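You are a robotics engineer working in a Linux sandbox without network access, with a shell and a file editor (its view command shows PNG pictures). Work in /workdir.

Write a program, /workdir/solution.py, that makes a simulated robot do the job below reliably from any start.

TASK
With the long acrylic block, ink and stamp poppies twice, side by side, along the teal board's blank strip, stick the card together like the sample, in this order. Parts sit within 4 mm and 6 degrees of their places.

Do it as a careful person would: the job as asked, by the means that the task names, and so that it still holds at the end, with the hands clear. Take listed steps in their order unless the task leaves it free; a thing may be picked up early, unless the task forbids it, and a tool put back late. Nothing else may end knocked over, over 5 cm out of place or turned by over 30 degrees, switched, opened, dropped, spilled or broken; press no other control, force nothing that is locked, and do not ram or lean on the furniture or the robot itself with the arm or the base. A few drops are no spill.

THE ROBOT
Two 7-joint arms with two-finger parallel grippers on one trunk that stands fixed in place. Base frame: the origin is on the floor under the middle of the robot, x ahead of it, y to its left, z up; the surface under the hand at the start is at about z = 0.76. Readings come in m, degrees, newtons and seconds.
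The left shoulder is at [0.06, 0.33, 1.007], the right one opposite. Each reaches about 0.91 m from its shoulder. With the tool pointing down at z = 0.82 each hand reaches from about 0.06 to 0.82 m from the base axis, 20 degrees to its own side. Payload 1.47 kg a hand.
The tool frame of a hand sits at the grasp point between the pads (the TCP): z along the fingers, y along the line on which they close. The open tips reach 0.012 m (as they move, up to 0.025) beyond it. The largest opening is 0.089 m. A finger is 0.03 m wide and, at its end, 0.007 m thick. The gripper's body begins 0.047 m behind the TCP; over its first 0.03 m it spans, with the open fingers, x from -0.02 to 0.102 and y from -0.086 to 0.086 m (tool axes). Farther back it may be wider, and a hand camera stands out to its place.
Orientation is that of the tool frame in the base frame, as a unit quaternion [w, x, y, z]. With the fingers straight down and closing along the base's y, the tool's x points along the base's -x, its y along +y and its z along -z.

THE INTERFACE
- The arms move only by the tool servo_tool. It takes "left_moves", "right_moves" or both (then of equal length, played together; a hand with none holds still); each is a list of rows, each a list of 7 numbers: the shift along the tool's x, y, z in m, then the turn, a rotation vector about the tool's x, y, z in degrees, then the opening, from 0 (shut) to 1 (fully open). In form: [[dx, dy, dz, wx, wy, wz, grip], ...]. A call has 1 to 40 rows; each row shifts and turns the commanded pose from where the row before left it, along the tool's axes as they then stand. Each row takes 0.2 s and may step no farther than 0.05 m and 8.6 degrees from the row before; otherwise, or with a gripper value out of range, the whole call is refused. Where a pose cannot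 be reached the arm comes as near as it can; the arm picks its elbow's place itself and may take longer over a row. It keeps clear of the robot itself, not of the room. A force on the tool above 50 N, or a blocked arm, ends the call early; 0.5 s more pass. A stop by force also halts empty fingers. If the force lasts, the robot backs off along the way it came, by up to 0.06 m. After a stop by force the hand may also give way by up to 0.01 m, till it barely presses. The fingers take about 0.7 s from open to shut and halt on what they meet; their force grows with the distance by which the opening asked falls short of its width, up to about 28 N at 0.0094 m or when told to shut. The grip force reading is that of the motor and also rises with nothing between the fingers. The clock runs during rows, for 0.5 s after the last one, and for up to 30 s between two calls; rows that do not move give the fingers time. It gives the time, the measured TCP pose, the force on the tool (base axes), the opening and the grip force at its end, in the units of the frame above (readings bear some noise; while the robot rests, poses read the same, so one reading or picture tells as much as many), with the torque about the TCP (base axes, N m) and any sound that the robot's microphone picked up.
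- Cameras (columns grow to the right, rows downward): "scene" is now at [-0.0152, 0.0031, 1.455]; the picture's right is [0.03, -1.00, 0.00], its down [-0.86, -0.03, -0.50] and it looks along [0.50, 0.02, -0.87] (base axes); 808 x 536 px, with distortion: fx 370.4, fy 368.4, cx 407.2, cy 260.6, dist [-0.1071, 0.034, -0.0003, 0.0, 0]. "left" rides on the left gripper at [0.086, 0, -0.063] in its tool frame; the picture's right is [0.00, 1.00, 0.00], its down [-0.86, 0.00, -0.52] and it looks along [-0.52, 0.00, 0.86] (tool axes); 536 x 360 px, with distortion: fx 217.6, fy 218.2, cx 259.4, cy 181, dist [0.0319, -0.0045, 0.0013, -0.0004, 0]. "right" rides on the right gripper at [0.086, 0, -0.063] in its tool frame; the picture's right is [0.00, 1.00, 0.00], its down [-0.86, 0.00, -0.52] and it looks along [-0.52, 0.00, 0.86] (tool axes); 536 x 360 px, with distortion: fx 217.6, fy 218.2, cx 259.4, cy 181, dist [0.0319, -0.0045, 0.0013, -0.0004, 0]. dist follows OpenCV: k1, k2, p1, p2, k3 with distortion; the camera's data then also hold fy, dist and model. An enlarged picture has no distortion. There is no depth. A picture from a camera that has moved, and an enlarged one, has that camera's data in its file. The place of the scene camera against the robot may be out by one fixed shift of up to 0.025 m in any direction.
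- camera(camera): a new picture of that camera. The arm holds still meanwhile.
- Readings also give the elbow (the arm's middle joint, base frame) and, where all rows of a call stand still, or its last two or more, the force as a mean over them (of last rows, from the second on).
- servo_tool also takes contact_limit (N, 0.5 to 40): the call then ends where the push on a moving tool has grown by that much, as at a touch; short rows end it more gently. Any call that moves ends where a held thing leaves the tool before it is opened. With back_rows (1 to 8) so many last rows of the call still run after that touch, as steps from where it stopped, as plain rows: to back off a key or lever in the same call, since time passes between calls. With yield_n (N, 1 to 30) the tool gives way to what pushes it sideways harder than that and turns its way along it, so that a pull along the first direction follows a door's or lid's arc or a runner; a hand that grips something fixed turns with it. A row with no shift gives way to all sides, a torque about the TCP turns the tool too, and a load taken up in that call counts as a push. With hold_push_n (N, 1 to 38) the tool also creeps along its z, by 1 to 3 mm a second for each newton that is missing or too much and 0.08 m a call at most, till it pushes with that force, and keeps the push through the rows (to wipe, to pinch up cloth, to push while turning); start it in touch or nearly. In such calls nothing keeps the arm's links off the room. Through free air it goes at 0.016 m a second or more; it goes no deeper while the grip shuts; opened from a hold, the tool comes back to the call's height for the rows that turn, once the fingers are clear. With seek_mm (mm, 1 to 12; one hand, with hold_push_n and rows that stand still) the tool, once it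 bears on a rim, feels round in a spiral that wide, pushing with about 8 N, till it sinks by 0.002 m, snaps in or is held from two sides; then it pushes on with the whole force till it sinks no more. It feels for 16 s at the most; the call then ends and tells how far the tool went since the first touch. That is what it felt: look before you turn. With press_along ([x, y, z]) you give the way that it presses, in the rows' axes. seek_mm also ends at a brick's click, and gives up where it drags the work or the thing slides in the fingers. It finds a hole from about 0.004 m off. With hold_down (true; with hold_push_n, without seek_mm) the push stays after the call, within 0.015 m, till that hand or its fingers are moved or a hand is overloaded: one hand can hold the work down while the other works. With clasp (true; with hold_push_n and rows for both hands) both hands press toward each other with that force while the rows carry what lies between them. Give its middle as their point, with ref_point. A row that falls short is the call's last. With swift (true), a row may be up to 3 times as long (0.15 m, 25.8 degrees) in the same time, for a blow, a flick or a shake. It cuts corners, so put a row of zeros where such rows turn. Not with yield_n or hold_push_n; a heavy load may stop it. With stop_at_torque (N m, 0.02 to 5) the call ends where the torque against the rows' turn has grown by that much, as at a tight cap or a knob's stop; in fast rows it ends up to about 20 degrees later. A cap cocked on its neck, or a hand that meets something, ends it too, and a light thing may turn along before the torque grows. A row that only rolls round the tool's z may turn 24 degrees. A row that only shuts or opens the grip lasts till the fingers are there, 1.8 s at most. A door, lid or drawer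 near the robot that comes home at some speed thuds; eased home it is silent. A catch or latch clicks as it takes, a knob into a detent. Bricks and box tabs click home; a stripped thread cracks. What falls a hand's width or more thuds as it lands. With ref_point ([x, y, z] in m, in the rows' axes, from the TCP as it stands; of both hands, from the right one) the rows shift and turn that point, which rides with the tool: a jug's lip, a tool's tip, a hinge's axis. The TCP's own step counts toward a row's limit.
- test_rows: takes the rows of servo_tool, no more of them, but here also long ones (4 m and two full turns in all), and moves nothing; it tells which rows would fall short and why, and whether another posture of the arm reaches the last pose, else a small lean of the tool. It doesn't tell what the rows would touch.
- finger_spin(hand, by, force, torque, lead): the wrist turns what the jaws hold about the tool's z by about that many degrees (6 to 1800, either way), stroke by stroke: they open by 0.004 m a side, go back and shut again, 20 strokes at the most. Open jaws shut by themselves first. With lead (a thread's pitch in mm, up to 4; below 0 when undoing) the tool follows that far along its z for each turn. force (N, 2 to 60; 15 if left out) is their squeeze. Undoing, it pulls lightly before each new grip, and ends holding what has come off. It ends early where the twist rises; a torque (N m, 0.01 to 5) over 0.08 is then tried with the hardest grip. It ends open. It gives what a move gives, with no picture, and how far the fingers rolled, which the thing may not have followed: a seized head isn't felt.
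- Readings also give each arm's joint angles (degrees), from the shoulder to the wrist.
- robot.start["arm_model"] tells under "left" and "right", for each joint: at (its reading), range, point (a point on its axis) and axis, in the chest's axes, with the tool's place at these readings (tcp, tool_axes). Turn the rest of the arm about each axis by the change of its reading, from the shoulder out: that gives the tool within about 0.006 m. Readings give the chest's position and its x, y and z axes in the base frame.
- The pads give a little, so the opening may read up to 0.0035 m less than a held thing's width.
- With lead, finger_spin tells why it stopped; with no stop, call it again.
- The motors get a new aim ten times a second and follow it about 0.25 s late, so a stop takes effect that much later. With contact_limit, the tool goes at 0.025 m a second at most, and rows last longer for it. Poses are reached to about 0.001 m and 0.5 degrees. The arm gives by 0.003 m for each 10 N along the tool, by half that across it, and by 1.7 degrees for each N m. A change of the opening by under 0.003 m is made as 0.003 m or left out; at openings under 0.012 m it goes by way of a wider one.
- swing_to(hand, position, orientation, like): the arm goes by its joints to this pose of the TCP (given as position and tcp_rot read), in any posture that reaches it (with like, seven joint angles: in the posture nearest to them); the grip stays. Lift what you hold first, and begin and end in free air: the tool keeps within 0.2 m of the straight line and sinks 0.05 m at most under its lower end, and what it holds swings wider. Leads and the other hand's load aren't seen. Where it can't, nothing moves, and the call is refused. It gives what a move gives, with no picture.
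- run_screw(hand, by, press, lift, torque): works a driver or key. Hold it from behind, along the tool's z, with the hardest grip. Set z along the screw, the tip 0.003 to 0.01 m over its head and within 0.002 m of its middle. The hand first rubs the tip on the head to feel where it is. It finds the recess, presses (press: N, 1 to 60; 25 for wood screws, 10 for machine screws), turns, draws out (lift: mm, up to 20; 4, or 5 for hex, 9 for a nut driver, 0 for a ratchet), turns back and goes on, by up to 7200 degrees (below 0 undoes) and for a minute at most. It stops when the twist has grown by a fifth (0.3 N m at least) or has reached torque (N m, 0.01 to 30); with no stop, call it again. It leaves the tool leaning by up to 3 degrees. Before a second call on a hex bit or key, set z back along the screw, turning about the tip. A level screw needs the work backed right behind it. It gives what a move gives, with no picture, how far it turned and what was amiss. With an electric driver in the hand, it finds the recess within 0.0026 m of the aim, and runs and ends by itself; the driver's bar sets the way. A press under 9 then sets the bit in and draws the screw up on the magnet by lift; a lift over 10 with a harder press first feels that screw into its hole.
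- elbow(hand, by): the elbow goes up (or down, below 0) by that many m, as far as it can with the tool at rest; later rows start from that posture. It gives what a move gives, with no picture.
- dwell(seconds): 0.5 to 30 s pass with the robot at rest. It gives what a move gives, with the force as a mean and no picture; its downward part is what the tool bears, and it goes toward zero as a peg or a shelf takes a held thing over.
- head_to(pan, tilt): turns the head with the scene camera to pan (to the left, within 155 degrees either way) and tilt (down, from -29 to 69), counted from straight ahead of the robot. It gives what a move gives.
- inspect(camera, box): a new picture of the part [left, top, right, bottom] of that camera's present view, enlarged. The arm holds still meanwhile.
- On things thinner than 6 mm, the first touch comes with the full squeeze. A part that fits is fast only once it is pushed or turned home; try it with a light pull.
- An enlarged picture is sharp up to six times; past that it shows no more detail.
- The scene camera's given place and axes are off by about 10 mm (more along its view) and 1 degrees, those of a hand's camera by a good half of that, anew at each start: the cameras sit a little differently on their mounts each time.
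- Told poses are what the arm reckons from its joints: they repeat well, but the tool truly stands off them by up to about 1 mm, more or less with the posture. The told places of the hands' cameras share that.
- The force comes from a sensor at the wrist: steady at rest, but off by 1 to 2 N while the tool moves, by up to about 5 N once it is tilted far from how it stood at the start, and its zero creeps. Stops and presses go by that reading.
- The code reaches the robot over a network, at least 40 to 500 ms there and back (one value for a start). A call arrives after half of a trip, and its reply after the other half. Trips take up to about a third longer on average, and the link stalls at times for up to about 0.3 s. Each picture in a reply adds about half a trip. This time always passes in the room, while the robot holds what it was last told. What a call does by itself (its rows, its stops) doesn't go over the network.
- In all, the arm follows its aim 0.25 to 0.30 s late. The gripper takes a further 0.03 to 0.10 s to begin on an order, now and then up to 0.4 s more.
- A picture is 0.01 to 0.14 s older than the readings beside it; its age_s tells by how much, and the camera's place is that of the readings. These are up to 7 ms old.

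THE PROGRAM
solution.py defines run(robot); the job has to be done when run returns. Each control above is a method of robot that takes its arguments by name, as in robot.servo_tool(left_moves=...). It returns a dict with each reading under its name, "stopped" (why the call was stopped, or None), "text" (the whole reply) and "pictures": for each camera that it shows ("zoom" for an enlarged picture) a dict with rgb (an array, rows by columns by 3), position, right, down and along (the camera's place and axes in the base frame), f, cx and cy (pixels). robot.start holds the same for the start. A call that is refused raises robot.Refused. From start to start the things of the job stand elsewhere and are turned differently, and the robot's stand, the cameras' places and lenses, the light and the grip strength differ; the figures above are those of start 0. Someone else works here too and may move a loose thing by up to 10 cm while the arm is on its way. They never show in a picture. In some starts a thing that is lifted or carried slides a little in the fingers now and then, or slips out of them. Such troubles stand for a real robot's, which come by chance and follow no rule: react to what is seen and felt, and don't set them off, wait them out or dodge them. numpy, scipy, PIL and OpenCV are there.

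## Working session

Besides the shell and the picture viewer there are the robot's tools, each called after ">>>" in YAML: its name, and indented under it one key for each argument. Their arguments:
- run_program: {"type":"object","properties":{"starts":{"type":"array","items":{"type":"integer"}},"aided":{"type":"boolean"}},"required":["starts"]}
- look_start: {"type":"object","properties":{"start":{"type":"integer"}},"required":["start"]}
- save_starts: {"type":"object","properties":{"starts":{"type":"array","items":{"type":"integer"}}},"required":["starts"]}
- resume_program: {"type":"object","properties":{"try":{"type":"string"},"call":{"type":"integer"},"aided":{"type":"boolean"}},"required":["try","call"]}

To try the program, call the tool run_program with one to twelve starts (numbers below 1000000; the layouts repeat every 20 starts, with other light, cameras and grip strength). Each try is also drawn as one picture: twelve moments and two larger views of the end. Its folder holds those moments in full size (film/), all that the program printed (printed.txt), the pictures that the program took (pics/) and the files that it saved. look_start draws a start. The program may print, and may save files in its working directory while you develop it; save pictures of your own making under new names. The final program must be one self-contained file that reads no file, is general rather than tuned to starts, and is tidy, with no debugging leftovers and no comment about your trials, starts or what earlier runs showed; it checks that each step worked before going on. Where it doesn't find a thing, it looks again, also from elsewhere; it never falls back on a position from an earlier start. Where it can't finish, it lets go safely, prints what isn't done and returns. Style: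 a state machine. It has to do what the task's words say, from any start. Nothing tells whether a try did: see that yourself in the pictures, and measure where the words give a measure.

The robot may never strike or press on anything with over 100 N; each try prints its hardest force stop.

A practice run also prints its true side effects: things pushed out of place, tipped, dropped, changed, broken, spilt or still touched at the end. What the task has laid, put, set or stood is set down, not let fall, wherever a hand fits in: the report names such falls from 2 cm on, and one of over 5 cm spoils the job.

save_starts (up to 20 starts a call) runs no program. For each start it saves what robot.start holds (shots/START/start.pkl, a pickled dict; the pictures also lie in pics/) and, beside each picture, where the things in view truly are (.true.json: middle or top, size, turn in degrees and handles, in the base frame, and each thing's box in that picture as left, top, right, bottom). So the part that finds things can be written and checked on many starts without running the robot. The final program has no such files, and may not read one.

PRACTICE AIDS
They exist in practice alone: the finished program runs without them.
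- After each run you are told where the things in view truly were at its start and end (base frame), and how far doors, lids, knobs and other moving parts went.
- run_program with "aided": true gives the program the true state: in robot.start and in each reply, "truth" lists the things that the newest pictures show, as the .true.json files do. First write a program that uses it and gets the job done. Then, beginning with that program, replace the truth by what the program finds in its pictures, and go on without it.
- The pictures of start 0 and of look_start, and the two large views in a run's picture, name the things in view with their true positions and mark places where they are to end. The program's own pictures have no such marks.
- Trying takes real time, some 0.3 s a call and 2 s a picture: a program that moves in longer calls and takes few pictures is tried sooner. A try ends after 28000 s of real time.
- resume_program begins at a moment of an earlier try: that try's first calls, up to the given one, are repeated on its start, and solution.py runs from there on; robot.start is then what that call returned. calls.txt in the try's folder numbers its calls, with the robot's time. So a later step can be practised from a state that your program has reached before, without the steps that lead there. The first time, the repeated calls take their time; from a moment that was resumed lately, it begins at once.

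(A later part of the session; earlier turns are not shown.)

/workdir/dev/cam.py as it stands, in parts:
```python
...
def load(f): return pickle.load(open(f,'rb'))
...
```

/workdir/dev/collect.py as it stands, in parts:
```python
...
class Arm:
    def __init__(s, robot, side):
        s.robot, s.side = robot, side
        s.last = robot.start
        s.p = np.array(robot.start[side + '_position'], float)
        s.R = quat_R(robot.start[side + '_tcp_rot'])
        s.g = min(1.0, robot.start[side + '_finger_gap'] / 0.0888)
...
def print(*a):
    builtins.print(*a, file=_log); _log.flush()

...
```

>>> run_program:
  starts: [22,23,28,32,38]
  aided: true

```text
start 22: the program ran to its end; ended at 78 s after 48 calls; force stops 0; side effects: none; picture: runs/010_start22/film.png
truly, at the start (base frame, m): long acrylic block middle [0.487, -0.389, 0.772], turned -11.0 degrees; blank strip middle [0.287, -0.212, 0.78], turned -90.0 degrees; red dotted border middle [0.365, -0.212, 0.78], turned -90.0 degrees; red dotted border middle [0.407, -0.212, 0.78], turned -90.0 degrees; green banner middle [0.403, 0.12, 0.78], turned -90.0 degrees; red paper poppy middle [0.343, 0.158, 0.78], turned -90.0 degrees; orange paper poppy middle [0.343, 0.086, 0.78], turned -90.0 degrees; black poppy centre middle [0.279, 0.158, 0.781], turned -90.0 degrees; black poppy centre middle [0.279, 0.086, 0.781], turned -90.0 degrees; sample card easel middle [0.404, -0.04, 0.831], turned -90.0 degrees; black ink pad middle [0.324, -0.401, 0.769], turned -6.0 degrees; teal layout board middle [0.335, -0.04, 0.769], turned -90.0 degrees; cream card base middle [0.295, -0.04, 0.772], turned -90.0 degrees; poppy field cling stamp middle [0.488, -0.389, 0.762], turned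 169.0 degrees; grid paper middle [0.636, -0.002, 0.763], its own corners [[0.497, 0.214, 0.763], [0.496, -0.218, 0.763], [0.775, -0.219, 0.763], [0.776, 0.213, 0.763]], 100% lying open; dragonfly cling stamp middle [0.646, 0.148, 0.767], turned -79.0 degrees
truly, at the end (base frame, m): long acrylic block middle [0.487, -0.389, 0.772], turned -11.0 degrees; blank strip middle [0.287, -0.212, 0.78], turned -90.0 degrees; red dotted border middle [0.365, -0.212, 0.78], turned -90.0 degrees; red dotted border middle [0.407, -0.212, 0.78], turned -90.0 degrees; green banner middle [0.403, 0.12, 0.78], turned -90.0 degrees; red paper poppy middle [0.343, 0.158, 0.78], turned -90.0 degrees; orange paper poppy middle [0.343, 0.086, 0.78], turned -90.0 degrees; black poppy centre middle [0.279, 0.158, 0.781], turned -90.0 degrees; black poppy centre middle [0.279, 0.086, 0.781], turned -90.0 degrees; poppy field cling stamp middle [0.488, -0.389, 0.762], turned 169.0 degrees; black ink pad middle [0.324, -0.401, 0.769], turned -6.0 degrees; black ink pad lid middle [0.699, -0.419, 0.766], turned -88.0 degrees; stamp scrub pad middle [0.545, -0.6, 0.767], turned -93.0 degrees; stamp cleaner spray middle [0.525, -0.735, 0.872], turned -30.0 degrees; sample card easel middle [0.404, -0.04, 0.831], turned -90.0 degrees; teal layout board middle [0.335, -0.04, 0.769], turned -90.0 degrees
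truly, parts that move: stamp cleaner spray trigger turns from 0 (shut) to 20 (open) degrees: -0 at the start, -0 to -0 on the way, -0 at the end; plate of the stamping platform turns from 0 (shut) to 108 (open) degrees: -0.2 at the start, -0.2 to -0.2 on the way, -0.2 at the end

start 23: the program ran to its end; ended at 65 s after 48 calls; force stops 0; side effects: none; picture: runs/010_start23/film.png
truly, at the start (base frame, m): long acrylic block middle [0.694, -0.15, 0.772], turned -21.0 degrees; blank strip middle [0.437, -0.012, 0.78], turned -90.0 degrees; red dotted border middle [0.515, -0.012, 0.78], turned -90.0 degrees; red dotted border middle [0.557, -0.012, 0.78], turned -90.0 degrees; green banner middle [0.553, 0.32, 0.78], turned -90.0 degrees; red paper poppy middle [0.493, 0.358, 0.78], turned -90.0 degrees; orange paper poppy middle [0.493, 0.286, 0.78], turned -90.0 degrees; black poppy centre middle [0.429, 0.358, 0.781], turned -90.0 degrees; black poppy centre middle [0.429, 0.286, 0.781], turned -90.0 degrees; black ink pad middle [0.511, -0.225, 0.769], turned -3.0 degrees; sample card easel middle [0.554, 0.16, 0.831], turned -90.0 degrees; teal layout board middle [0.485, 0.16, 0.769], turned -90.0 degrees; cream card base middle [0.445, 0.16, 0.772], turned -90.0 degrees; poppy field cling stamp middle [0.694, -0.15, 0.762], turned 159.0 degrees
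truly, at the end (base frame, m): long acrylic block middle [0.694, -0.15, 0.772], turned -21.0 degrees; blank strip middle [0.437, -0.012, 0.78], turned -90.0 degrees; red dotted border middle [0.515, -0.012, 0.78], turned -90.0 degrees; red dotted border middle [0.557, -0.012, 0.78], turned -90.0 degrees; green banner middle [0.553, 0.32, 0.78], turned -90.0 degrees; red paper poppy middle [0.493, 0.358, 0.78], turned -90.0 degrees; orange paper poppy middle [0.493, 0.286, 0.78], turned -90.0 degrees; black poppy centre middle [0.429, 0.358, 0.781], turned -90.0 degrees; black poppy centre middle [0.429, 0.286, 0.781], turned -90.0 degrees; poppy field cling stamp middle [0.694, -0.15, 0.762], turned 159.0 degrees; black ink pad middle [0.511, -0.225, 0.769], turned -3.0 degrees; sponge middle [0.83, -0.33, 0.776]; stamp scrub pad middle [0.695, -0.4, 0.767], turned -93.0 degrees; red ink pad lid middle [1.015, -0.165, 0.775], turned -87.0 degrees; sample card easel middle [0.554, 0.16, 0.831], turned -90.0 degrees; grid paper middle [0.786, 0.198, 0.763], its own corners [[0.647, 0.414, 0.763], [0.646, -0.018, 0.763], [0.925, -0.019, 0.763], [0.926, 0.413, 0.763]], 100% lying open
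truly, parts that move: stamp cleaner spray trigger turns from 0 (shut) to 20 (open) degrees: -0 at the start, -0 to -0 on the way, -0 at the end

start 28: the program ran to its end; ended at 58 s after 48 calls; force stops 0; side effects: none; picture: runs/010_start28/film.png
truly, at the start (base frame, m): long acrylic block middle [0.544, -0.323, 0.772], turned 99.0 degrees; blank strip middle [0.337, -0.112, 0.78], turned -90.0 degrees; red dotted border middle [0.415, -0.112, 0.78], turned -90.0 degrees; red dotted border middle [0.457, -0.112, 0.78], turned -90.0 degrees; green banner middle [0.453, 0.22, 0.78], turned -90.0 degrees; red paper poppy middle [0.393, 0.258, 0.78], turned -90.0 degrees; orange paper poppy middle [0.393, 0.186, 0.78], turned -90.0 degrees; black poppy centre middle [0.329, 0.258, 0.781], turned -90.0 degrees; black poppy centre middle [0.329, 0.186, 0.781], turned -90.0 degrees; sample card easel middle [0.454, 0.06, 0.831], turned -90.0 degrees; cream card base middle [0.345, 0.06, 0.772], turned -90.0 degrees; teal layout board middle [0.385, 0.06, 0.769], turned -90.0 degrees; black ink pad middle [0.378, -0.344, 0.769], turned 5.0 degrees; grid paper middle [0.686, 0.098, 0.763], its own corners [[0.547, 0.314, 0.763], [0.546, -0.118, 0.763], [0.825, -0.119, 0.763], [0.826, 0.313, 0.763]], 100% lying open; folded white card base middle [0.704, 0.122, 0.764], its own corners [[0.653, 0.192, 0.765], [0.653, 0.052, 0.765], [0.653, 0.052, 0.764], [0.653, 0.192, 0.764]], 52% lying open; white card strip middle [0.702, 0.095, 0.765], its own corners [[0.675, 0.166, 0.766], [0.672, 0.026, 0.765], [0.729, 0.025, 0.765], [0.732, 0.165, 0.766]], 100% lying open
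truly, at the end (base frame, m): long acrylic block middle [0.544, -0.323, 0.772], turned 99.0 degrees; blank strip middle [0.337, -0.112, 0.78], turned -90.0 degrees; red dotted border middle [0.415, -0.112, 0.78], turned -90.0 degrees; red dotted border middle [0.457, -0.112, 0.78], turned -90.0 degrees; green banner middle [0.453, 0.22, 0.78], turned -90.0 degrees; red paper poppy middle [0.393, 0.258, 0.78], turned -90.0 degrees; orange paper poppy middle [0.393, 0.186, 0.78], turned -90.0 degrees; black poppy centre middle [0.329, 0.258, 0.781], turned -90.0 degrees; black poppy centre middle [0.329, 0.186, 0.781], turned -90.0 degrees; poppy field cling stamp middle [0.545, -0.323, 0.762], turned -81.0 degrees; black ink pad middle [0.378, -0.344, 0.769], turned 5.0 degrees; stamp scrub pad middle [0.595, -0.5, 0.767], turned -93.0 degrees; black ink pad lid middle [0.749, -0.29, 0.766], turned -77.0 degrees; sponge middle [0.73, -0.43, 0.776]; stamp cleaner spray trigger middle [0.548, -0.62, 0.94], turned to -0.0 degrees (shut 0.0, open 20.0); stamp cleaner spray middle [0.575, -0.635, 0.872], turned -30.0 degrees
truly, parts that move: plate of the stamping platform turns from 0 (shut) to 108 (open) degrees: -0.2 at the start, -0.2 to -0.2 on the way, -0.2 at the end; stamp cleaner spray trigger turns from 0 (shut) to 20 (open) degrees: -0 at the start, -0 to -0 on the way, -0 at the end

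start 32: the program ran to its end; ended at 63 s after 48 calls; force stops 0; side effects: none; picture: runs/010_start32/film.png
truly, at the start (base frame, m): long acrylic block middle [0.533, -0.257, 0.772], turned 44.0 degrees; blank strip middle [0.287, -0.112, 0.78], turned -90.0 degrees; red dotted border middle [0.365, -0.112, 0.78], turned -90.0 degrees; red dotted border middle [0.407, -0.112, 0.78], turned -90.0 degrees; green banner middle [0.403, 0.22, 0.78], turned -90.0 degrees; red paper poppy middle [0.343, 0.258, 0.78], turned -90.0 degrees; orange paper poppy middle [0.343, 0.186, 0.78], turned -90.0 degrees; black poppy centre middle [0.279, 0.258, 0.781], turned -90.0 degrees; black poppy centre middle [0.279, 0.186, 0.781], turned -90.0 degrees; sample card easel middle [0.404, 0.06, 0.831], turned -90.0 degrees; black ink pad middle [0.332, -0.272, 0.769], turned -8.0 degrees; teal layout board middle [0.335, 0.06, 0.769], turned -90.0 degrees; cream card base middle [0.295, 0.06, 0.772], turned -90.0 degrees; dragonfly cling stamp middle [0.645, 0.255, 0.767], turned -79.0 degrees; poppy field cling stamp middle [0.533, -0.257, 0.762], turned -136.0 degrees; poppy stamp case lid middle [0.697, 0.307, 0.777], turned to -0.0 degrees (shut 0.0, open 184.0)
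truly, at the end (base frame, m): long acrylic block middle [0.533, -0.257, 0.772], turned 44.0 degrees; blank strip middle [0.287, -0.112, 0.78], turned -90.0 degrees; red dotted border middle [0.365, -0.112, 0.78], turned -90.0 degrees; red dotted border middle [0.407, -0.112, 0.78], turned -90.0 degrees; green banner middle [0.403, 0.22, 0.78], turned -90.0 degrees; red paper poppy middle [0.343, 0.258, 0.78], turned -90.0 degrees; orange paper poppy middle [0.343, 0.186, 0.78], turned -90.0 degrees; black poppy centre middle [0.279, 0.258, 0.781], turned -90.0 degrees; black poppy centre middle [0.279, 0.186, 0.781], turned -90.0 degrees; poppy field cling stamp middle [0.533, -0.257, 0.762], turned -136.0 degrees; black ink pad lid middle [0.706, -0.301, 0.766], turned -90.0 degrees; black ink pad middle [0.332, -0.272, 0.769], turned -8.0 degrees; sponge middle [0.68, -0.43, 0.776]; stamp scrub pad middle [0.545, -0.5, 0.767], turned -93.0 degrees; red ink pad lid middle [0.865, -0.265, 0.775], turned -87.0 degrees; red ink pad middle [0.865, -0.265, 0.769], turned -87.0 degrees
truly, parts that move: poppy stamp case lid turns from 0 (shut) to 184 (open) degrees: -0 at the start, -0 to -0 on the way, -0 at the end; plate of the stamping platform turns from 0 (shut) to 108 (open) degrees: -0.2 at the start, -0.2 to -0.2 on the way, -0.2 at the end; stamp cleaner spray trigger turns from 0 (shut) to 20 (open) degrees: -0 at the start, -0 to -0 on the way, -0 at the end

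start 38: the program ran to its end; ended at 74 s after 48 calls; force stops 0; side effects: none; picture: runs/010_start38/film.png
truly, at the start (base frame, m): long acrylic block middle [0.704, -0.342, 0.772], turned 159.0 degrees; blank strip middle [0.437, -0.162, 0.78], turned -90.0 degrees; red dotted border middle [0.515, -0.162, 0.78], turned -90.0 degrees; red dotted border middle [0.557, -0.162, 0.78], turned -90.0 degrees; green banner middle [0.553, 0.17, 0.78], turned -90.0 degrees; red paper poppy middle [0.493, 0.208, 0.78], turned -90.0 degrees; orange paper poppy middle [0.493, 0.136, 0.78], turned -90.0 degrees; black poppy centre middle [0.429, 0.208, 0.781], turned -90.0 degrees; black poppy centre middle [0.429, 0.136, 0.781], turned -90.0 degrees; sample card easel middle [0.554, 0.01, 0.831], turned -90.0 degrees; cream card base middle [0.445, 0.01, 0.772], turned -90.0 degrees; teal layout board middle [0.485, 0.01, 0.769], turned -90.0 degrees; black ink pad middle [0.493, -0.322, 0.769], turned -5.0 degrees; poppy field cling stamp middle [0.704, -0.342, 0.762], turned -21.0 degrees
truly, at the end (base frame, m): long acrylic block middle [0.704, -0.342, 0.772], turned 159.0 degrees; blank strip middle [0.437, -0.162, 0.78], turned -90.0 degrees; red dotted border middle [0.515, -0.162, 0.78], turned -90.0 degrees; red dotted border middle [0.557, -0.162, 0.78], turned -90.0 degrees; green banner middle [0.553, 0.17, 0.78], turned -90.0 degrees; red paper poppy middle [0.493, 0.208, 0.78], turned -90.0 degrees; orange paper poppy middle [0.493, 0.136, 0.78], turned -90.0 degrees; black poppy centre middle [0.429, 0.208, 0.781], turned -90.0 degrees; black poppy centre middle [0.429, 0.136, 0.781], turned -90.0 degrees; poppy field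 cling stamp middle [0.704, -0.342, 0.762], turned -21.0 degrees; black ink pad lid middle [0.869, -0.336, 0.766], turned -87.0 degrees; sponge middle [0.83, -0.48, 0.776]; stamp scrub pad middle [0.695, -0.55, 0.767], turned -93.0 degrees; black ink pad middle [0.493, -0.322, 0.769], turned -5.0 degrees; red ink pad lid middle [1.015, -0.315, 0.775], turned -87.0 degrees; red ink pad middle [1.015, -0.315, 0.769], turned -87.0 degrees
truly, parts that move: stamp cleaner spray trigger turns from 0 (shut) to 20 (open) degrees: -0 at the start, -0 to -0 on the way, -0 at the end; poppy stamp case lid turns from 0 (shut) to 184 (open) degrees: -0 at the start, -0 to -0 on the way, -0 at the end
```

```bash
cd /workdir; cat runs/010_start22/log.txt; tail -9 runs/010_start23/log.txt; cat > dev/mont.py <<'EOF'
import pickle,cv2,numpy as np,sys,glob
tags=sys.argv[2].split(',')
rows=[]
for d in sorted(glob.glob(sys.argv[1])):
    D=pickle.load(open(d,'rb'))
    rows.append(np.hstack([cv2.resize(D[t]['pic']['rgb'],(322,216),interpolation=cv2.INTER_AREA) for t in tags]))
cv2.imwrite('/tmp/a.png',np.vstack(rows)[:,:,::-1])
EOF
python3 dev/mont.py 'runs/0*/data.pkl' scene,rcal1,cen,pad,block
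```

```text
3.6 None [24.2, -38.4, -37.9, 123.3, -22.4, 88.7, -96.9] [0.3509, 0.4991, 1.0807]
6.7 None [24.0, -38.3, -38.0, 123.4, -22.3, 88.8, -96.7] [0.35, -0.4997, 1.0793]
lcal0 [0.5 0.9 0. ] [36.8, -5.2, 21.3, 127.8, 2.3, 57.2, 46.6]
lcal1 [1.  0.  0.2] [42.6, -5.1, 15.6, 128.0, 1.7, 56.7, -113.1]
lcal2 [0.6 0.1 0.7] [38.6, -5.1, 19.6, 127.7, 1.9, 57.2, -33.0]
lcal3 [ 0.7  0.1 -0.1] [38.5, 3.5, 20.2, 134.1, -2.0, 42.7, -30.0]
cen [0.7 0.2 0.7] [35.0, -24.2, 3.6, 165.4, 2.2, 38.7, -53.3]
cenlow [0.5 0.  0.4] [34.8, -20.4, 3.8, 166.4, 2.0, 34.0, -53.1]
red [ 0.4 -0.6  0.5] [31.3, -12.5, 0.2, 155.6, -0.3, 36.8, -58.2]
ora [ 0.8 -0.2  0.4] [35.0, -4.5, 5.7, 147.3, 0.9, 37.1, -50.0]
ban [ 0.9 -0.9  0.3] [29.3, -1.5, -0.9, 143.8, 0.2, 37.7, -61.8]
rcal0 [-0.1 -1.2 -0.3] [27.2, -19.4, 23.4, 140.4, 9.0, 57.9, 34.4]
rcal1 [ 0.   0.3 -0.2] [49.5, -17.8, 2.6, 140.6, 1.0, 57.0, -118.6]
rcal2 [ 0.4  0.2 -0.5] [38.1, -18.1, 13.4, 140.4, 4.8, 57.3, -41.9]
rcal3 [ 0.4  0.  -0.5] [37.5, -8.8, 14.8, 147.6, 3.3, 41.0, -40.4]
strip [-0.6 -0.5 -0.2] [29.6, -32.4, -2.8, 169.1, -1.9, 43.2, -61.4]
bor [-0.2  0.  -0.1] [27.6, -13.4, -6.8, 156.5, -2.7, 36.8, -67.0]
pad [-0.5 -0.3  0. ] [9.9, -32.6, -23.5, 165.4, -17.4, 46.2, -87.8]
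blockhi [ 0.2 -0.3 -0.3] [19.1, -2.6, -26.7, 131.4, -1.7, 51.0, -96.3]
block [0.2 0.  0.3] [15.8, 5.7, -23.6, 135.7, 3.3, 39.0, 0.8]
rcal0 [0.3 0.1 0.4] [59.6, 31.0, -9.6, 80.2, 5.3, 69.5, 39.2]
rcal1 [ 0.   0.  -0.1] [40.2, 31.1, 16.7, 81.1, -9.2, 68.8, -112.2]
rcal2 [-0.3 -0.3  0.3] [50.6, 30.3, 2.6, 81.0, -1.4, 68.7, -36.6]
rcal3 [ 0.1 -0.1  0.7] [50.1, 34.9, 3.1, 87.9, -2.1, 57.1, -36.2]
strip [-0.1 -0.8  0.2] [38.6, 14.0, 1.6, 121.8, -0.4, 44.0, -49.7]
bor [ 0.5 -0.5  0.2] [37.1, 25.5, -2.5, 106.6, 1.5, 48.0, -56.3]
pad [-0.4 -0.3  0.3] [23.7, 9.0, -8.4, 126.8, 2.1, 44.4, -76.0]
blockhi [0.  0.  0.5] [21.0, 42.4, -8.2, 67.3, 5.9, 70.9, -76.9]
block [0.4 0.  0.7] [32.8, 48.6, -26.1, 72.6, 21.6, 63.6, 26.0]
```

View /tmp/a.png

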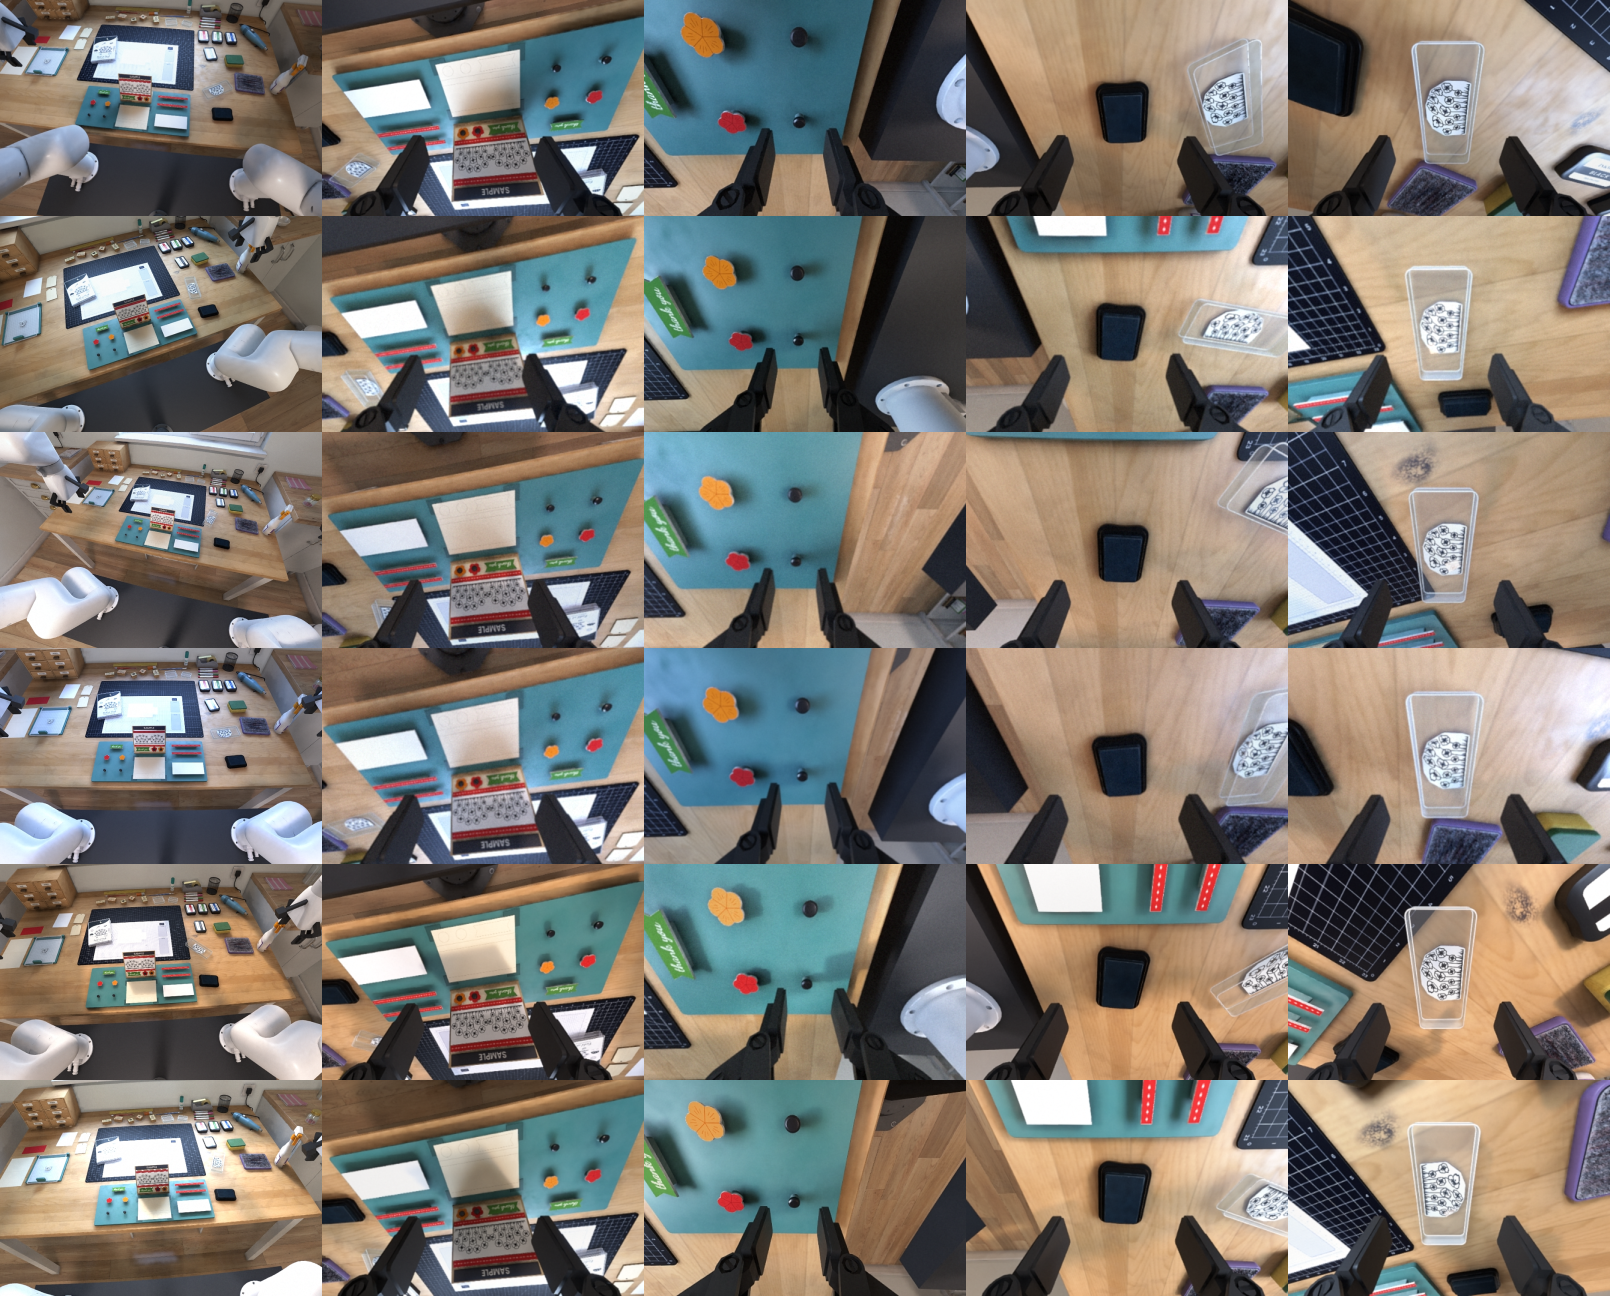

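```bash
cd /workdir/dev; cat > core0.py <<'EOF'
import cv2
import numpy as np
from scipy.optimize import least_squares
from scipy.spatial.transform import Rotation

MM = 0.001

def rot2(deg):
    c, s = np.cos(np.radians(deg)), np.sin(np.radians(deg))
    return np.array([[c, -s], [s, c]])

class Pose:
    def __init__(self, xy, yaw=0.0):
        self.xy, self.yaw = np.array(xy, float), float(yaw)
    def at(self, local):
        return self.xy + np.asarray(local, float) @ rot2(self.yaw).T
    def local(self, xy):
        return (np.asarray(xy, float) - self.xy) @ rot2(self.yaw)
    def __repr__(self): return f'Pose({self.xy[0]*1000:.1f},{self.xy[1]*1000:.1f},{self.yaw:.2f})'

def rectangle(a, b, centre=(0, 0)):
    return (np.array([[-a, -b], [a, -b], [a, b], [-a, b]]) / 2 + centre) * MM

def lift(xy, z):
    xy = np.asarray(xy, float)
    return np.concatenate([xy, np.broadcast_to(z, xy.shape[:-1])[..., None]], axis=-1)

class View:
    def __init__(self, picture, fix=np.zeros(6)):
        self.picture = picture
        self.rgb = picture['rgb'].astype(np.float32)
        told = np.array([picture['right'], picture['down'], picture['along']], float).T
        self.origin = np.array(picture['position'], float) + told @ fix[:3]
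        self.axes = told @ Rotation.from_rotvec(fix[3:]).as_matrix()
        f = picture['f']
        self.K = np.array([[f, 0, picture['cx']], [0, picture.get('fy', f), picture['cy']], [0, 0, 1]])
        self.dist = np.array(picture.get('dist', np.zeros(5)), float)
        self.clear = np.ones(self.rgb.shape[:2], np.uint8)
    def project(self, points):
        c = (points - self.origin) @ self.axes
        depth = np.maximum(c[..., 2], 1e-3)
        x, y = np.clip(c[..., 0] / depth, -1.8, 1.8), np.clip(c[..., 1] / depth, -1.8, 1.8)
        k1, k2, p1, p2, k3 = self.dist
        r2 = x * x + y * y
        k = 1 + r2 * (k1 + r2 * (k2 + r2 * k3))
        u = x * k + 2 * p1 * x * y + p2 * (r2 + 2 * x * x)
        v = y * k + 2 * p2 * x * y + p1 * (r2 + 2 * y * y)
        return np.stack([u * self.K[0, 0] + self.K[0, 2], v * self.K[1, 1] + self.K[1, 2]], axis=-1)
    def ground(self, pixels, z):
        flat = cv2.undistortPoints(np.asarray(pixels, float).reshape(-1, 1, 2), self.K, self.dist).reshape(-1, 2)
        rays = lift(flat, 1.0) @ self.axes.T
        return self.origin[:2] + rays[:, :2] * ((z - self.origin[2]) / rays[:, 2])[:, None]
    def sample(self, points):
        uv = self.project(points).astype(np.float32)
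        return (cv2.remap(self.rgb, uv, None, cv2.INTER_LINEAR, borderMode=cv2.BORDER_REPLICATE),
                cv2.remap(self.clear, uv, None, cv2.INTER_NEAREST) > 0)
    def plan(self, pose, z, half, cell):
        n = np.round(np.broadcast_to(half, 2) / cell).astype(int)
        grid = np.stack(np.meshgrid(np.arange(-n[0], n[0] + 1), np.arange(-n[1], n[1] + 1)), axis=-1) * cell
        return self.sample(lift(pose.at(grid), z))

def outline_points(polygon, spacing):
    points, normals = [], []
    for p, q in zip(polygon, np.roll(polygon, -1, axis=0)):
        length = np.linalg.norm(q - p)
        n = max(1, int(length / spacing))
        points += [p + (q - p) * (i + 0.5) / n for i in range(n)]
        normals += [np.array([q[1] - p[1], p[0] - q[0]]) / length] * n
    return np.array(points), np.array(normals)

def edges(view, points, normals, z, score, reach):
    steps = np.linspace(-reach, reach, 41)
    line = points[:, None] + steps[None, :, None] * normals[:, None]
    rgb, seen = view.sample(lift(line, z))
    fall = -np.gradient(cv2.GaussianBlur(score(rgb), (9, 1), 1.5), axis=1)
    peak = fall.max(axis=1, keepdims=True)
    weight = np.maximum(fall - 0.5 * peak, 0) * (np.abs(np.arange(41) - fall.argmax(axis=1)[:, None]) <= 8) + 1e-12
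    offset = weight @ steps / weight.sum(axis=1)
    good = seen.all(axis=1) & (np.abs(offset) < 0.85 * reach)
    if good.any(): good &= peak[:, 0] > 0.25 * np.median(peak[good])
    return points + offset[:, None] * normals, good

CARD = rectangle(108, 139.7)
def calibrate(pics, poses, z):
    pts, nrm = outline_points(CARD, 3 * MM)
    fix = np.zeros(6); card = poses[-1]
    for reach in (12 * MM, 4 * MM, 2.5 * MM):
        obs = []
        for pic, pose in zip(pics, poses):
            v = View(pic, fix)
            found, good = edges(v, pose.at(pts), nrm @ rot2(pose.yaw).T, z, lambda c: c[..., 0], reach)
            obs.append((pic, v.project(lift(found[good], z)), good))
        def res(x):
            c = Pose(x[6:8], x[8])
            out = [((c.local(View(pic, x[:6]).ground(uv, z)) - pts[g]) * nrm[g]).sum(1) / MM for pic, uv, g in obs]
            return np.concatenate(out + [x[:3] / 0.01, x[3:6] / 0.02])
        s = least_squares(res, np.r_[fix, card.xy, card.yaw], loss='cauchy', f_scale=0.4, x_scale=[1e-3] * 8 + [0.1])
        fix, card = s.x[:6], Pose(s.x[6:8], s.x[8]); poses = [card] * len(pics)
    return fix, card, np.median(np.abs(s.fun)), np.mean(np.abs(s.fun) < 0.6)
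EOF
cat > cal_test.py <<'EOF'
from core0 import *
import pickle,glob
for f in sorted(glob.glob('../runs/0*/data.pkl')):
    D=pickle.load(open(f,'rb')); D['fix']={}
    for n in 'lr':
        pics=[D[f'{n}cal{k}']['pic'] for k in range(4)]
        fix,card,m,fr=calibrate(pics,[Pose(D['c'])]*4,0.7726)
        D['fix'][n]=fix
        print(f[8:19],n,(fix[:3]*1000).round(1),np.degrees(fix[3:]).round(2),((card.xy-D['c'])*1000).round(2),round(card.yaw,2),round(m,3),round(fr,2))
    pickle.dump(D,open(f,'wb'))
EOF
python3 cal_test.py
```

```text
009_start29 l [ 1.1  2.5 14.3] [-0.11  0.    0.03] [0.27 0.11] -0.07 0.116 1.0
009_start29 r [-2.7  2.3  1.4] [-0.09 -0.23  0.01] [-0.23 -0.09] -0.45 0.102 0.98
010_start22 l [ 1.9 -4.4 -6.7] [-0.25  0.35  0.12] [-0.33 -0.98] 0.51 0.131 0.98
010_start22 r [ 2.5 -1.7 -7.5] [-0.02  0.71  0.2 ] [ 0.49 -0.76] 0.37 0.166 0.93
010_start23 l [ 4.  -7.9 -4.3] [-0.21  0.12 -0.01] [-0.53 -0.55] -0.2 0.158 0.96
010_start23 r [ 1.1 -8.  -2. ] [0.09 0.08 0.28] [-0.3  -0.71] -0.7 0.142 0.97
010_start28 l [-4.  -4.7  1. ] [0.2  0.42 0.16] [-0.78  0.42] 0.53 0.157 0.96
010_start28 r [-1.1 -5.8  9.2] [-1.    0.15  0.14] [-1.68 -0.19] 0.04 0.155 0.96
010_start32 l [-8.4  4.3  1.8] [0.12 0.09 0.06] [-0.98 -0.55] -0.42 0.101 0.97
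010_start32 r [-0.8  0.6  1.1] [0.   1.17 0.06] [-1.98 -0.22] 0.49 0.107 1.0
010_start38 l [4.9 3.9 5.9] [ 0.83 -0.25 -0.18] [0.55 0.52] -0.34 0.133 0.99
010_start38 r [0.1 2.5 3.3] [ 0.16  0.1  -0.09] [0.03 1.99] 0.37 0.152 1.0
```

```bash
cd /workdir; ls; ls dev runs | head -80; cat dev/base.py; cat dev/core0.py
```

```text
dev
pics
runs
shots
solution.py
start0
dev:
base.py
cal_test.py
cam.py
collect.py
core0.py
mont.py
stats.py

runs:
002_start0
003_start0
004_start0
005_start0
006_start9
008_start22
008_start23
008_start28
008_start29
008_start31
008_start32
008_start37
008_start38
009_start29
010_start22
010_start23
010_start28
010_start32
010_start38
import numpy as np, cv2, pickle
from scipy.spatial.transform import Rotation as Rot

def quat_R(q):
    return Rot.from_quat([q[1], q[2], q[3], q[0]]).as_matrix()

def down(yaw=0.0, pitch=0.0):
    R0 = np.diag([-1.0, 1.0, -1.0])
    return Rot.from_euler('z', yaw, degrees=True).as_matrix() @ R0 @ Rot.from_euler('y', pitch, degrees=True).as_matrix()

class Arm:
    def __init__(s, robot, side):
        s.robot, s.side = robot, side
        s.last = robot.start
        s.p = np.array(robot.start[side + '_position'], float)
        s.R = quat_R(robot.start[side + '_tcp_rot'])
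        s.g = min(1.0, robot.start[side + '_finger_gap'] / 0.0888)
    def rows(s, p, R=None, g=None, step=0.045, ang=8.0, n=None):
        R = s.R if R is None else R
        g = s.g if g is None else g
        p = np.array(p, float)
        rv = Rot.from_matrix(s.R.T @ R).as_rotvec()
        if n is None:
            n = max(1, int(np.ceil(np.linalg.norm(p - s.p) / step)), int(np.ceil(np.degrees(np.linalg.norm(rv)) / ang)))
        out = []
        for i in range(n):
            Ri = s.R @ Rot.from_rotvec(rv * i / n).as_matrix()
            out.append(list(Ri.T @ (p - s.p) / n) + list(np.degrees(rv / n)) + [g])
        s.p, s.R, s.g = p, R, g
        return out
    def send(s, rows, **kw):
        r = s.robot.servo_tool(**{s.side + '_moves': [[float(v) for v in x] for x in rows]}, **kw)
        s.last = r
        return r
    def go(s, p, R=None, g=None, step=0.045, n=None, **kw):
        rows = s.rows(p, R, g, step, n=n)
        for i in range(0, len(rows), 40):
            r = s.send(rows[i:i + 40], **kw)
        return r
    def meas(s):
        return np.array(s.last[s.side + '_position']), quat_R(s.last[s.side + '_tcp_rot'])
    def sync(s):
        s.p, s.R = s.meas()

def save(name, pic):
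    pickle.dump(pic, open(name + '.pkl', 'wb'))
    cv2.imwrite(name + '.png', pic['rgb'][:, :, ::-1])

def tip(gap):
    s = 0.6448 - (0.0888 - gap) / 0.11
    return 0.012 + 0.055 * np.sqrt(1 - s * s) - 0.042039

def brief(r, side, tag=''):
    print(tag, 't', r['clock'], 'p', r[side + '_position'], 'q', r[side + '_tcp_rot'], 'F', r[side + '_force'], 'T', r[side + '_ft_torque'], 'gap', r[side + '_finger_gap'], 'gf', r[side + '_grasp_force'], 'stop', (r['stopped'] or '')[:75])
    extra = [l for l in r['text'].split('\n') if not l.startswith(('left', 'right', 'chest', 'head', 'clock', 'stopped in row'))]
    if extra: print('    ', extra)

def truth(r, names=None):
    t = r['truth']
    if isinstance(t, dict): t = t.get('things', t)
    return t

def turn_to(A, p, yaw0, yaw1, g=None):
    n = max(1, int(np.ceil(abs(yaw1 - yaw0) / 8)), int(np.ceil(np.linalg.norm(np.array(p) - A.p) / 0.04)))
    p0 = A.p.copy(); rows = []
    for i in range(1, n + 1):
        rows += A.rows(p0 + (np.array(p) - p0) * i / n, down(yaw0 + (yaw1 - yaw0) * i / n), g, n=1)
    for i in range(0, len(rows), 40):
        r = A.send(rows[i:i + 40])
    return r

def fine(A, p, R, g=None, tol=0.0003, step=0.03):
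    A.sync()
    for i in range(4):
        r = A.go(p, R, g, step=step); A.sync()
        if np.linalg.norm(A.p - p) < tol: break
    return r

def show(r, name):
    for t in truth(r):
        if name in t['name']: print('      TRUE', t['name'], t['centre'], t.get('yaw'), t.get('tilt'), t.get('foot_top_z'), {k: v for k, v in t.items() if k not in ('name','centre','yaw','tilt','foot_top_z','size','box')})

import builtins
_log = open('log.txt', 'w')
def print(*a):
    builtins.print(*a, file=_log); _log.flush()
import cv2
import numpy as np
from scipy.optimize import least_squares
from scipy.spatial.transform import Rotation

MM = 0.001

def rot2(deg):
    c, s = np.cos(np.radians(deg)), np.sin(np.radians(deg))
    return np.array([[c, -s], [s, c]])

class Pose:
    def __init__(self, xy, yaw=0.0):
        self.xy, self.yaw = np.array(xy, float), float(yaw)
    def at(self, local):
        return self.xy + np.asarray(local, float) @ rot2(self.yaw).T
    def local(self, xy):
        return (np.asarray(xy, float) - self.xy) @ rot2(self.yaw)
    def __repr__(self): return f'Pose({self.xy[0]*1000:.1f},{self.xy[1]*1000:.1f},{self.yaw:.2f})'

def rectangle(a, b, centre=(0, 0)):
    return (np.array([[-a, -b], [a, -b], [a, b], [-a, b]]) / 2 + centre) * MM

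def lift(xy, z):
    xy = np.asarray(xy, float)
    return np.concatenate([xy, np.broadcast_to(z, xy.shape[:-1])[..., None]], axis=-1)

class View:
    def __init__(self, picture, fix=np.zeros(6)):
        self.picture = picture
        self.rgb = picture['rgb'].astype(np.float32)
        told = np.array([picture['right'], picture['down'], picture['along']], float).T
        self.origin = np.array(picture['position'], float) + told @ fix[:3]
        self.axes = told @ Rotation.from_rotvec(fix[3:]).as_matrix()
        f = picture['f']
        self.K = np.array([[f, 0, picture['cx']], [0, picture.get('fy', f), picture['cy']], [0, 0, 1]])
        self.dist = np.array(picture.get('dist', np.zeros(5)), float)
        self.clear = np.ones(self.rgb.shape[:2], np.uint8)
    def project(self, points):
        c = (points - self.origin) @ self.axes
        depth = np.maximum(c[..., 2], 1e-3)
        x, y = np.clip(c[..., 0] / depth, -1.8, 1.8), np.clip(c[..., 1] / depth, -1.8, 1.8)
        k1, k2, p1, p2, k3 = self.dist
        r2 = x * x + y * y
        k = 1 + r2 * (k1 + r2 * (k2 + r2 * k3))
        u = x * k + 2 * p1 * x * y + p2 * (r2 + 2 * x * x)
        v = y * k + 2 * p2 * x * y + p1 * (r2 + 2 * y * y)
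        return np.stack([u * self.K[0, 0] + self.K[0, 2], v * self.K[1, 1] + self.K[1, 2]], axis=-1)
    def ground(self, pixels, z):
        flat = cv2.undistortPoints(np.asarray(pixels, float).reshape(-1, 1, 2), self.K, self.dist).reshape(-1, 2)
        rays = lift(flat, 1.0) @ self.axes.T
        return self.origin[:2] + rays[:, :2] * ((z - self.origin[2]) / rays[:, 2])[:, None]
    def sample(self, points):
        uv = self.project(points).astype(np.float32)
        return (cv2.remap(self.rgb, uv, None, cv2.INTER_LINEAR, borderMode=cv2.BORDER_REPLICATE),
                cv2.remap(self.clear, uv, None, cv2.INTER_NEAREST) > 0)
    def plan(self, pose, z, half, cell):
        n = np.round(np.broadcast_to(half, 2) / cell).astype(int)
        grid = np.stack(np.meshgrid(np.arange(-n[0], n[0] + 1), np.arange(-n[1], n[1] + 1)), axis=-1) * cell
        return self.sample(lift(pose.at(grid), z))

def outline_points(polygon, spacing):
    points, normals = [], []
    for p, q in zip(polygon, np.roll(polygon, -1, axis=0)):
        length = np.linalg.norm(q - p)
        n = max(1, int(length / spacing))
        points += [p + (q - p) * (i + 0.5) / n for i in range(n)]
        normals += [np.array([q[1] - p[1], p[0] - q[0]]) / length] * n
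    return np.array(points), np.array(normals)

def edges(view, points, normals, z, score, reach):
    steps = np.linspace(-reach, reach, 41)
    line = points[:, None] + steps[None, :, None] * normals[:, None]
    rgb, seen = view.sample(lift(line, z))
    fall = -np.gradient(cv2.GaussianBlur(score(rgb), (9, 1), 1.5), axis=1)
    peak = fall.max(axis=1, keepdims=True)
    weight = np.maximum(fall - 0.5 * peak, 0) * (np.abs(np.arange(41) - fall.argmax(axis=1)[:, None]) <= 8) + 1e-12
    offset = weight @ steps / weight.sum(axis=1)
    good = seen.all(axis=1) & (np.abs(offset) < 0.85 * reach)
    if good.any(): good &= peak[:, 0] > 0.25 * np.median(peak[good])
    return points + offset[:, None] * normals, good

CARD = rectangle(108, 139.7)
def calibrate(pics, poses, z):
    pts, nrm = outline_points(CARD, 3 * MM)
    fix = np.zeros(6); card = poses[-1]
    for reach in (12 * MM, 4 * MM, 2.5 * MM):
        obs = []
        for pic, pose in zip(pics, poses):
            v = View(pic, fix)
            found, good = edges(v, pose.at(pts), nrm @ rot2(pose.yaw).T, z, lambda c: c[..., 0], reach)
            obs.append((pic, v.project(lift(found[good], z)), good))
        def res(x):
            c = Pose(x[6:8], x[8])
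            out = [((c.local(View(pic, x[:6]).ground(uv, z)) - pts[g]) * nrm[g]).sum(1) / MM for pic, uv, g in obs]
            return np.concatenate(out + [x[:3] / 0.01, x[3:6] / 0.02])
        s = least_squares(res, np.r_[fix, card.xy, card.yaw], loss='cauchy', f_scale=0.4, x_scale=[1e-3] * 8 + [0.1])
        fix, card = s.x[:6], Pose(s.x[6:8], s.x[8]); poses = [card] * len(pics)
    return fix, card, np.median(np.abs(s.fun)), np.mean(np.abs(s.fun) < 0.6)
```

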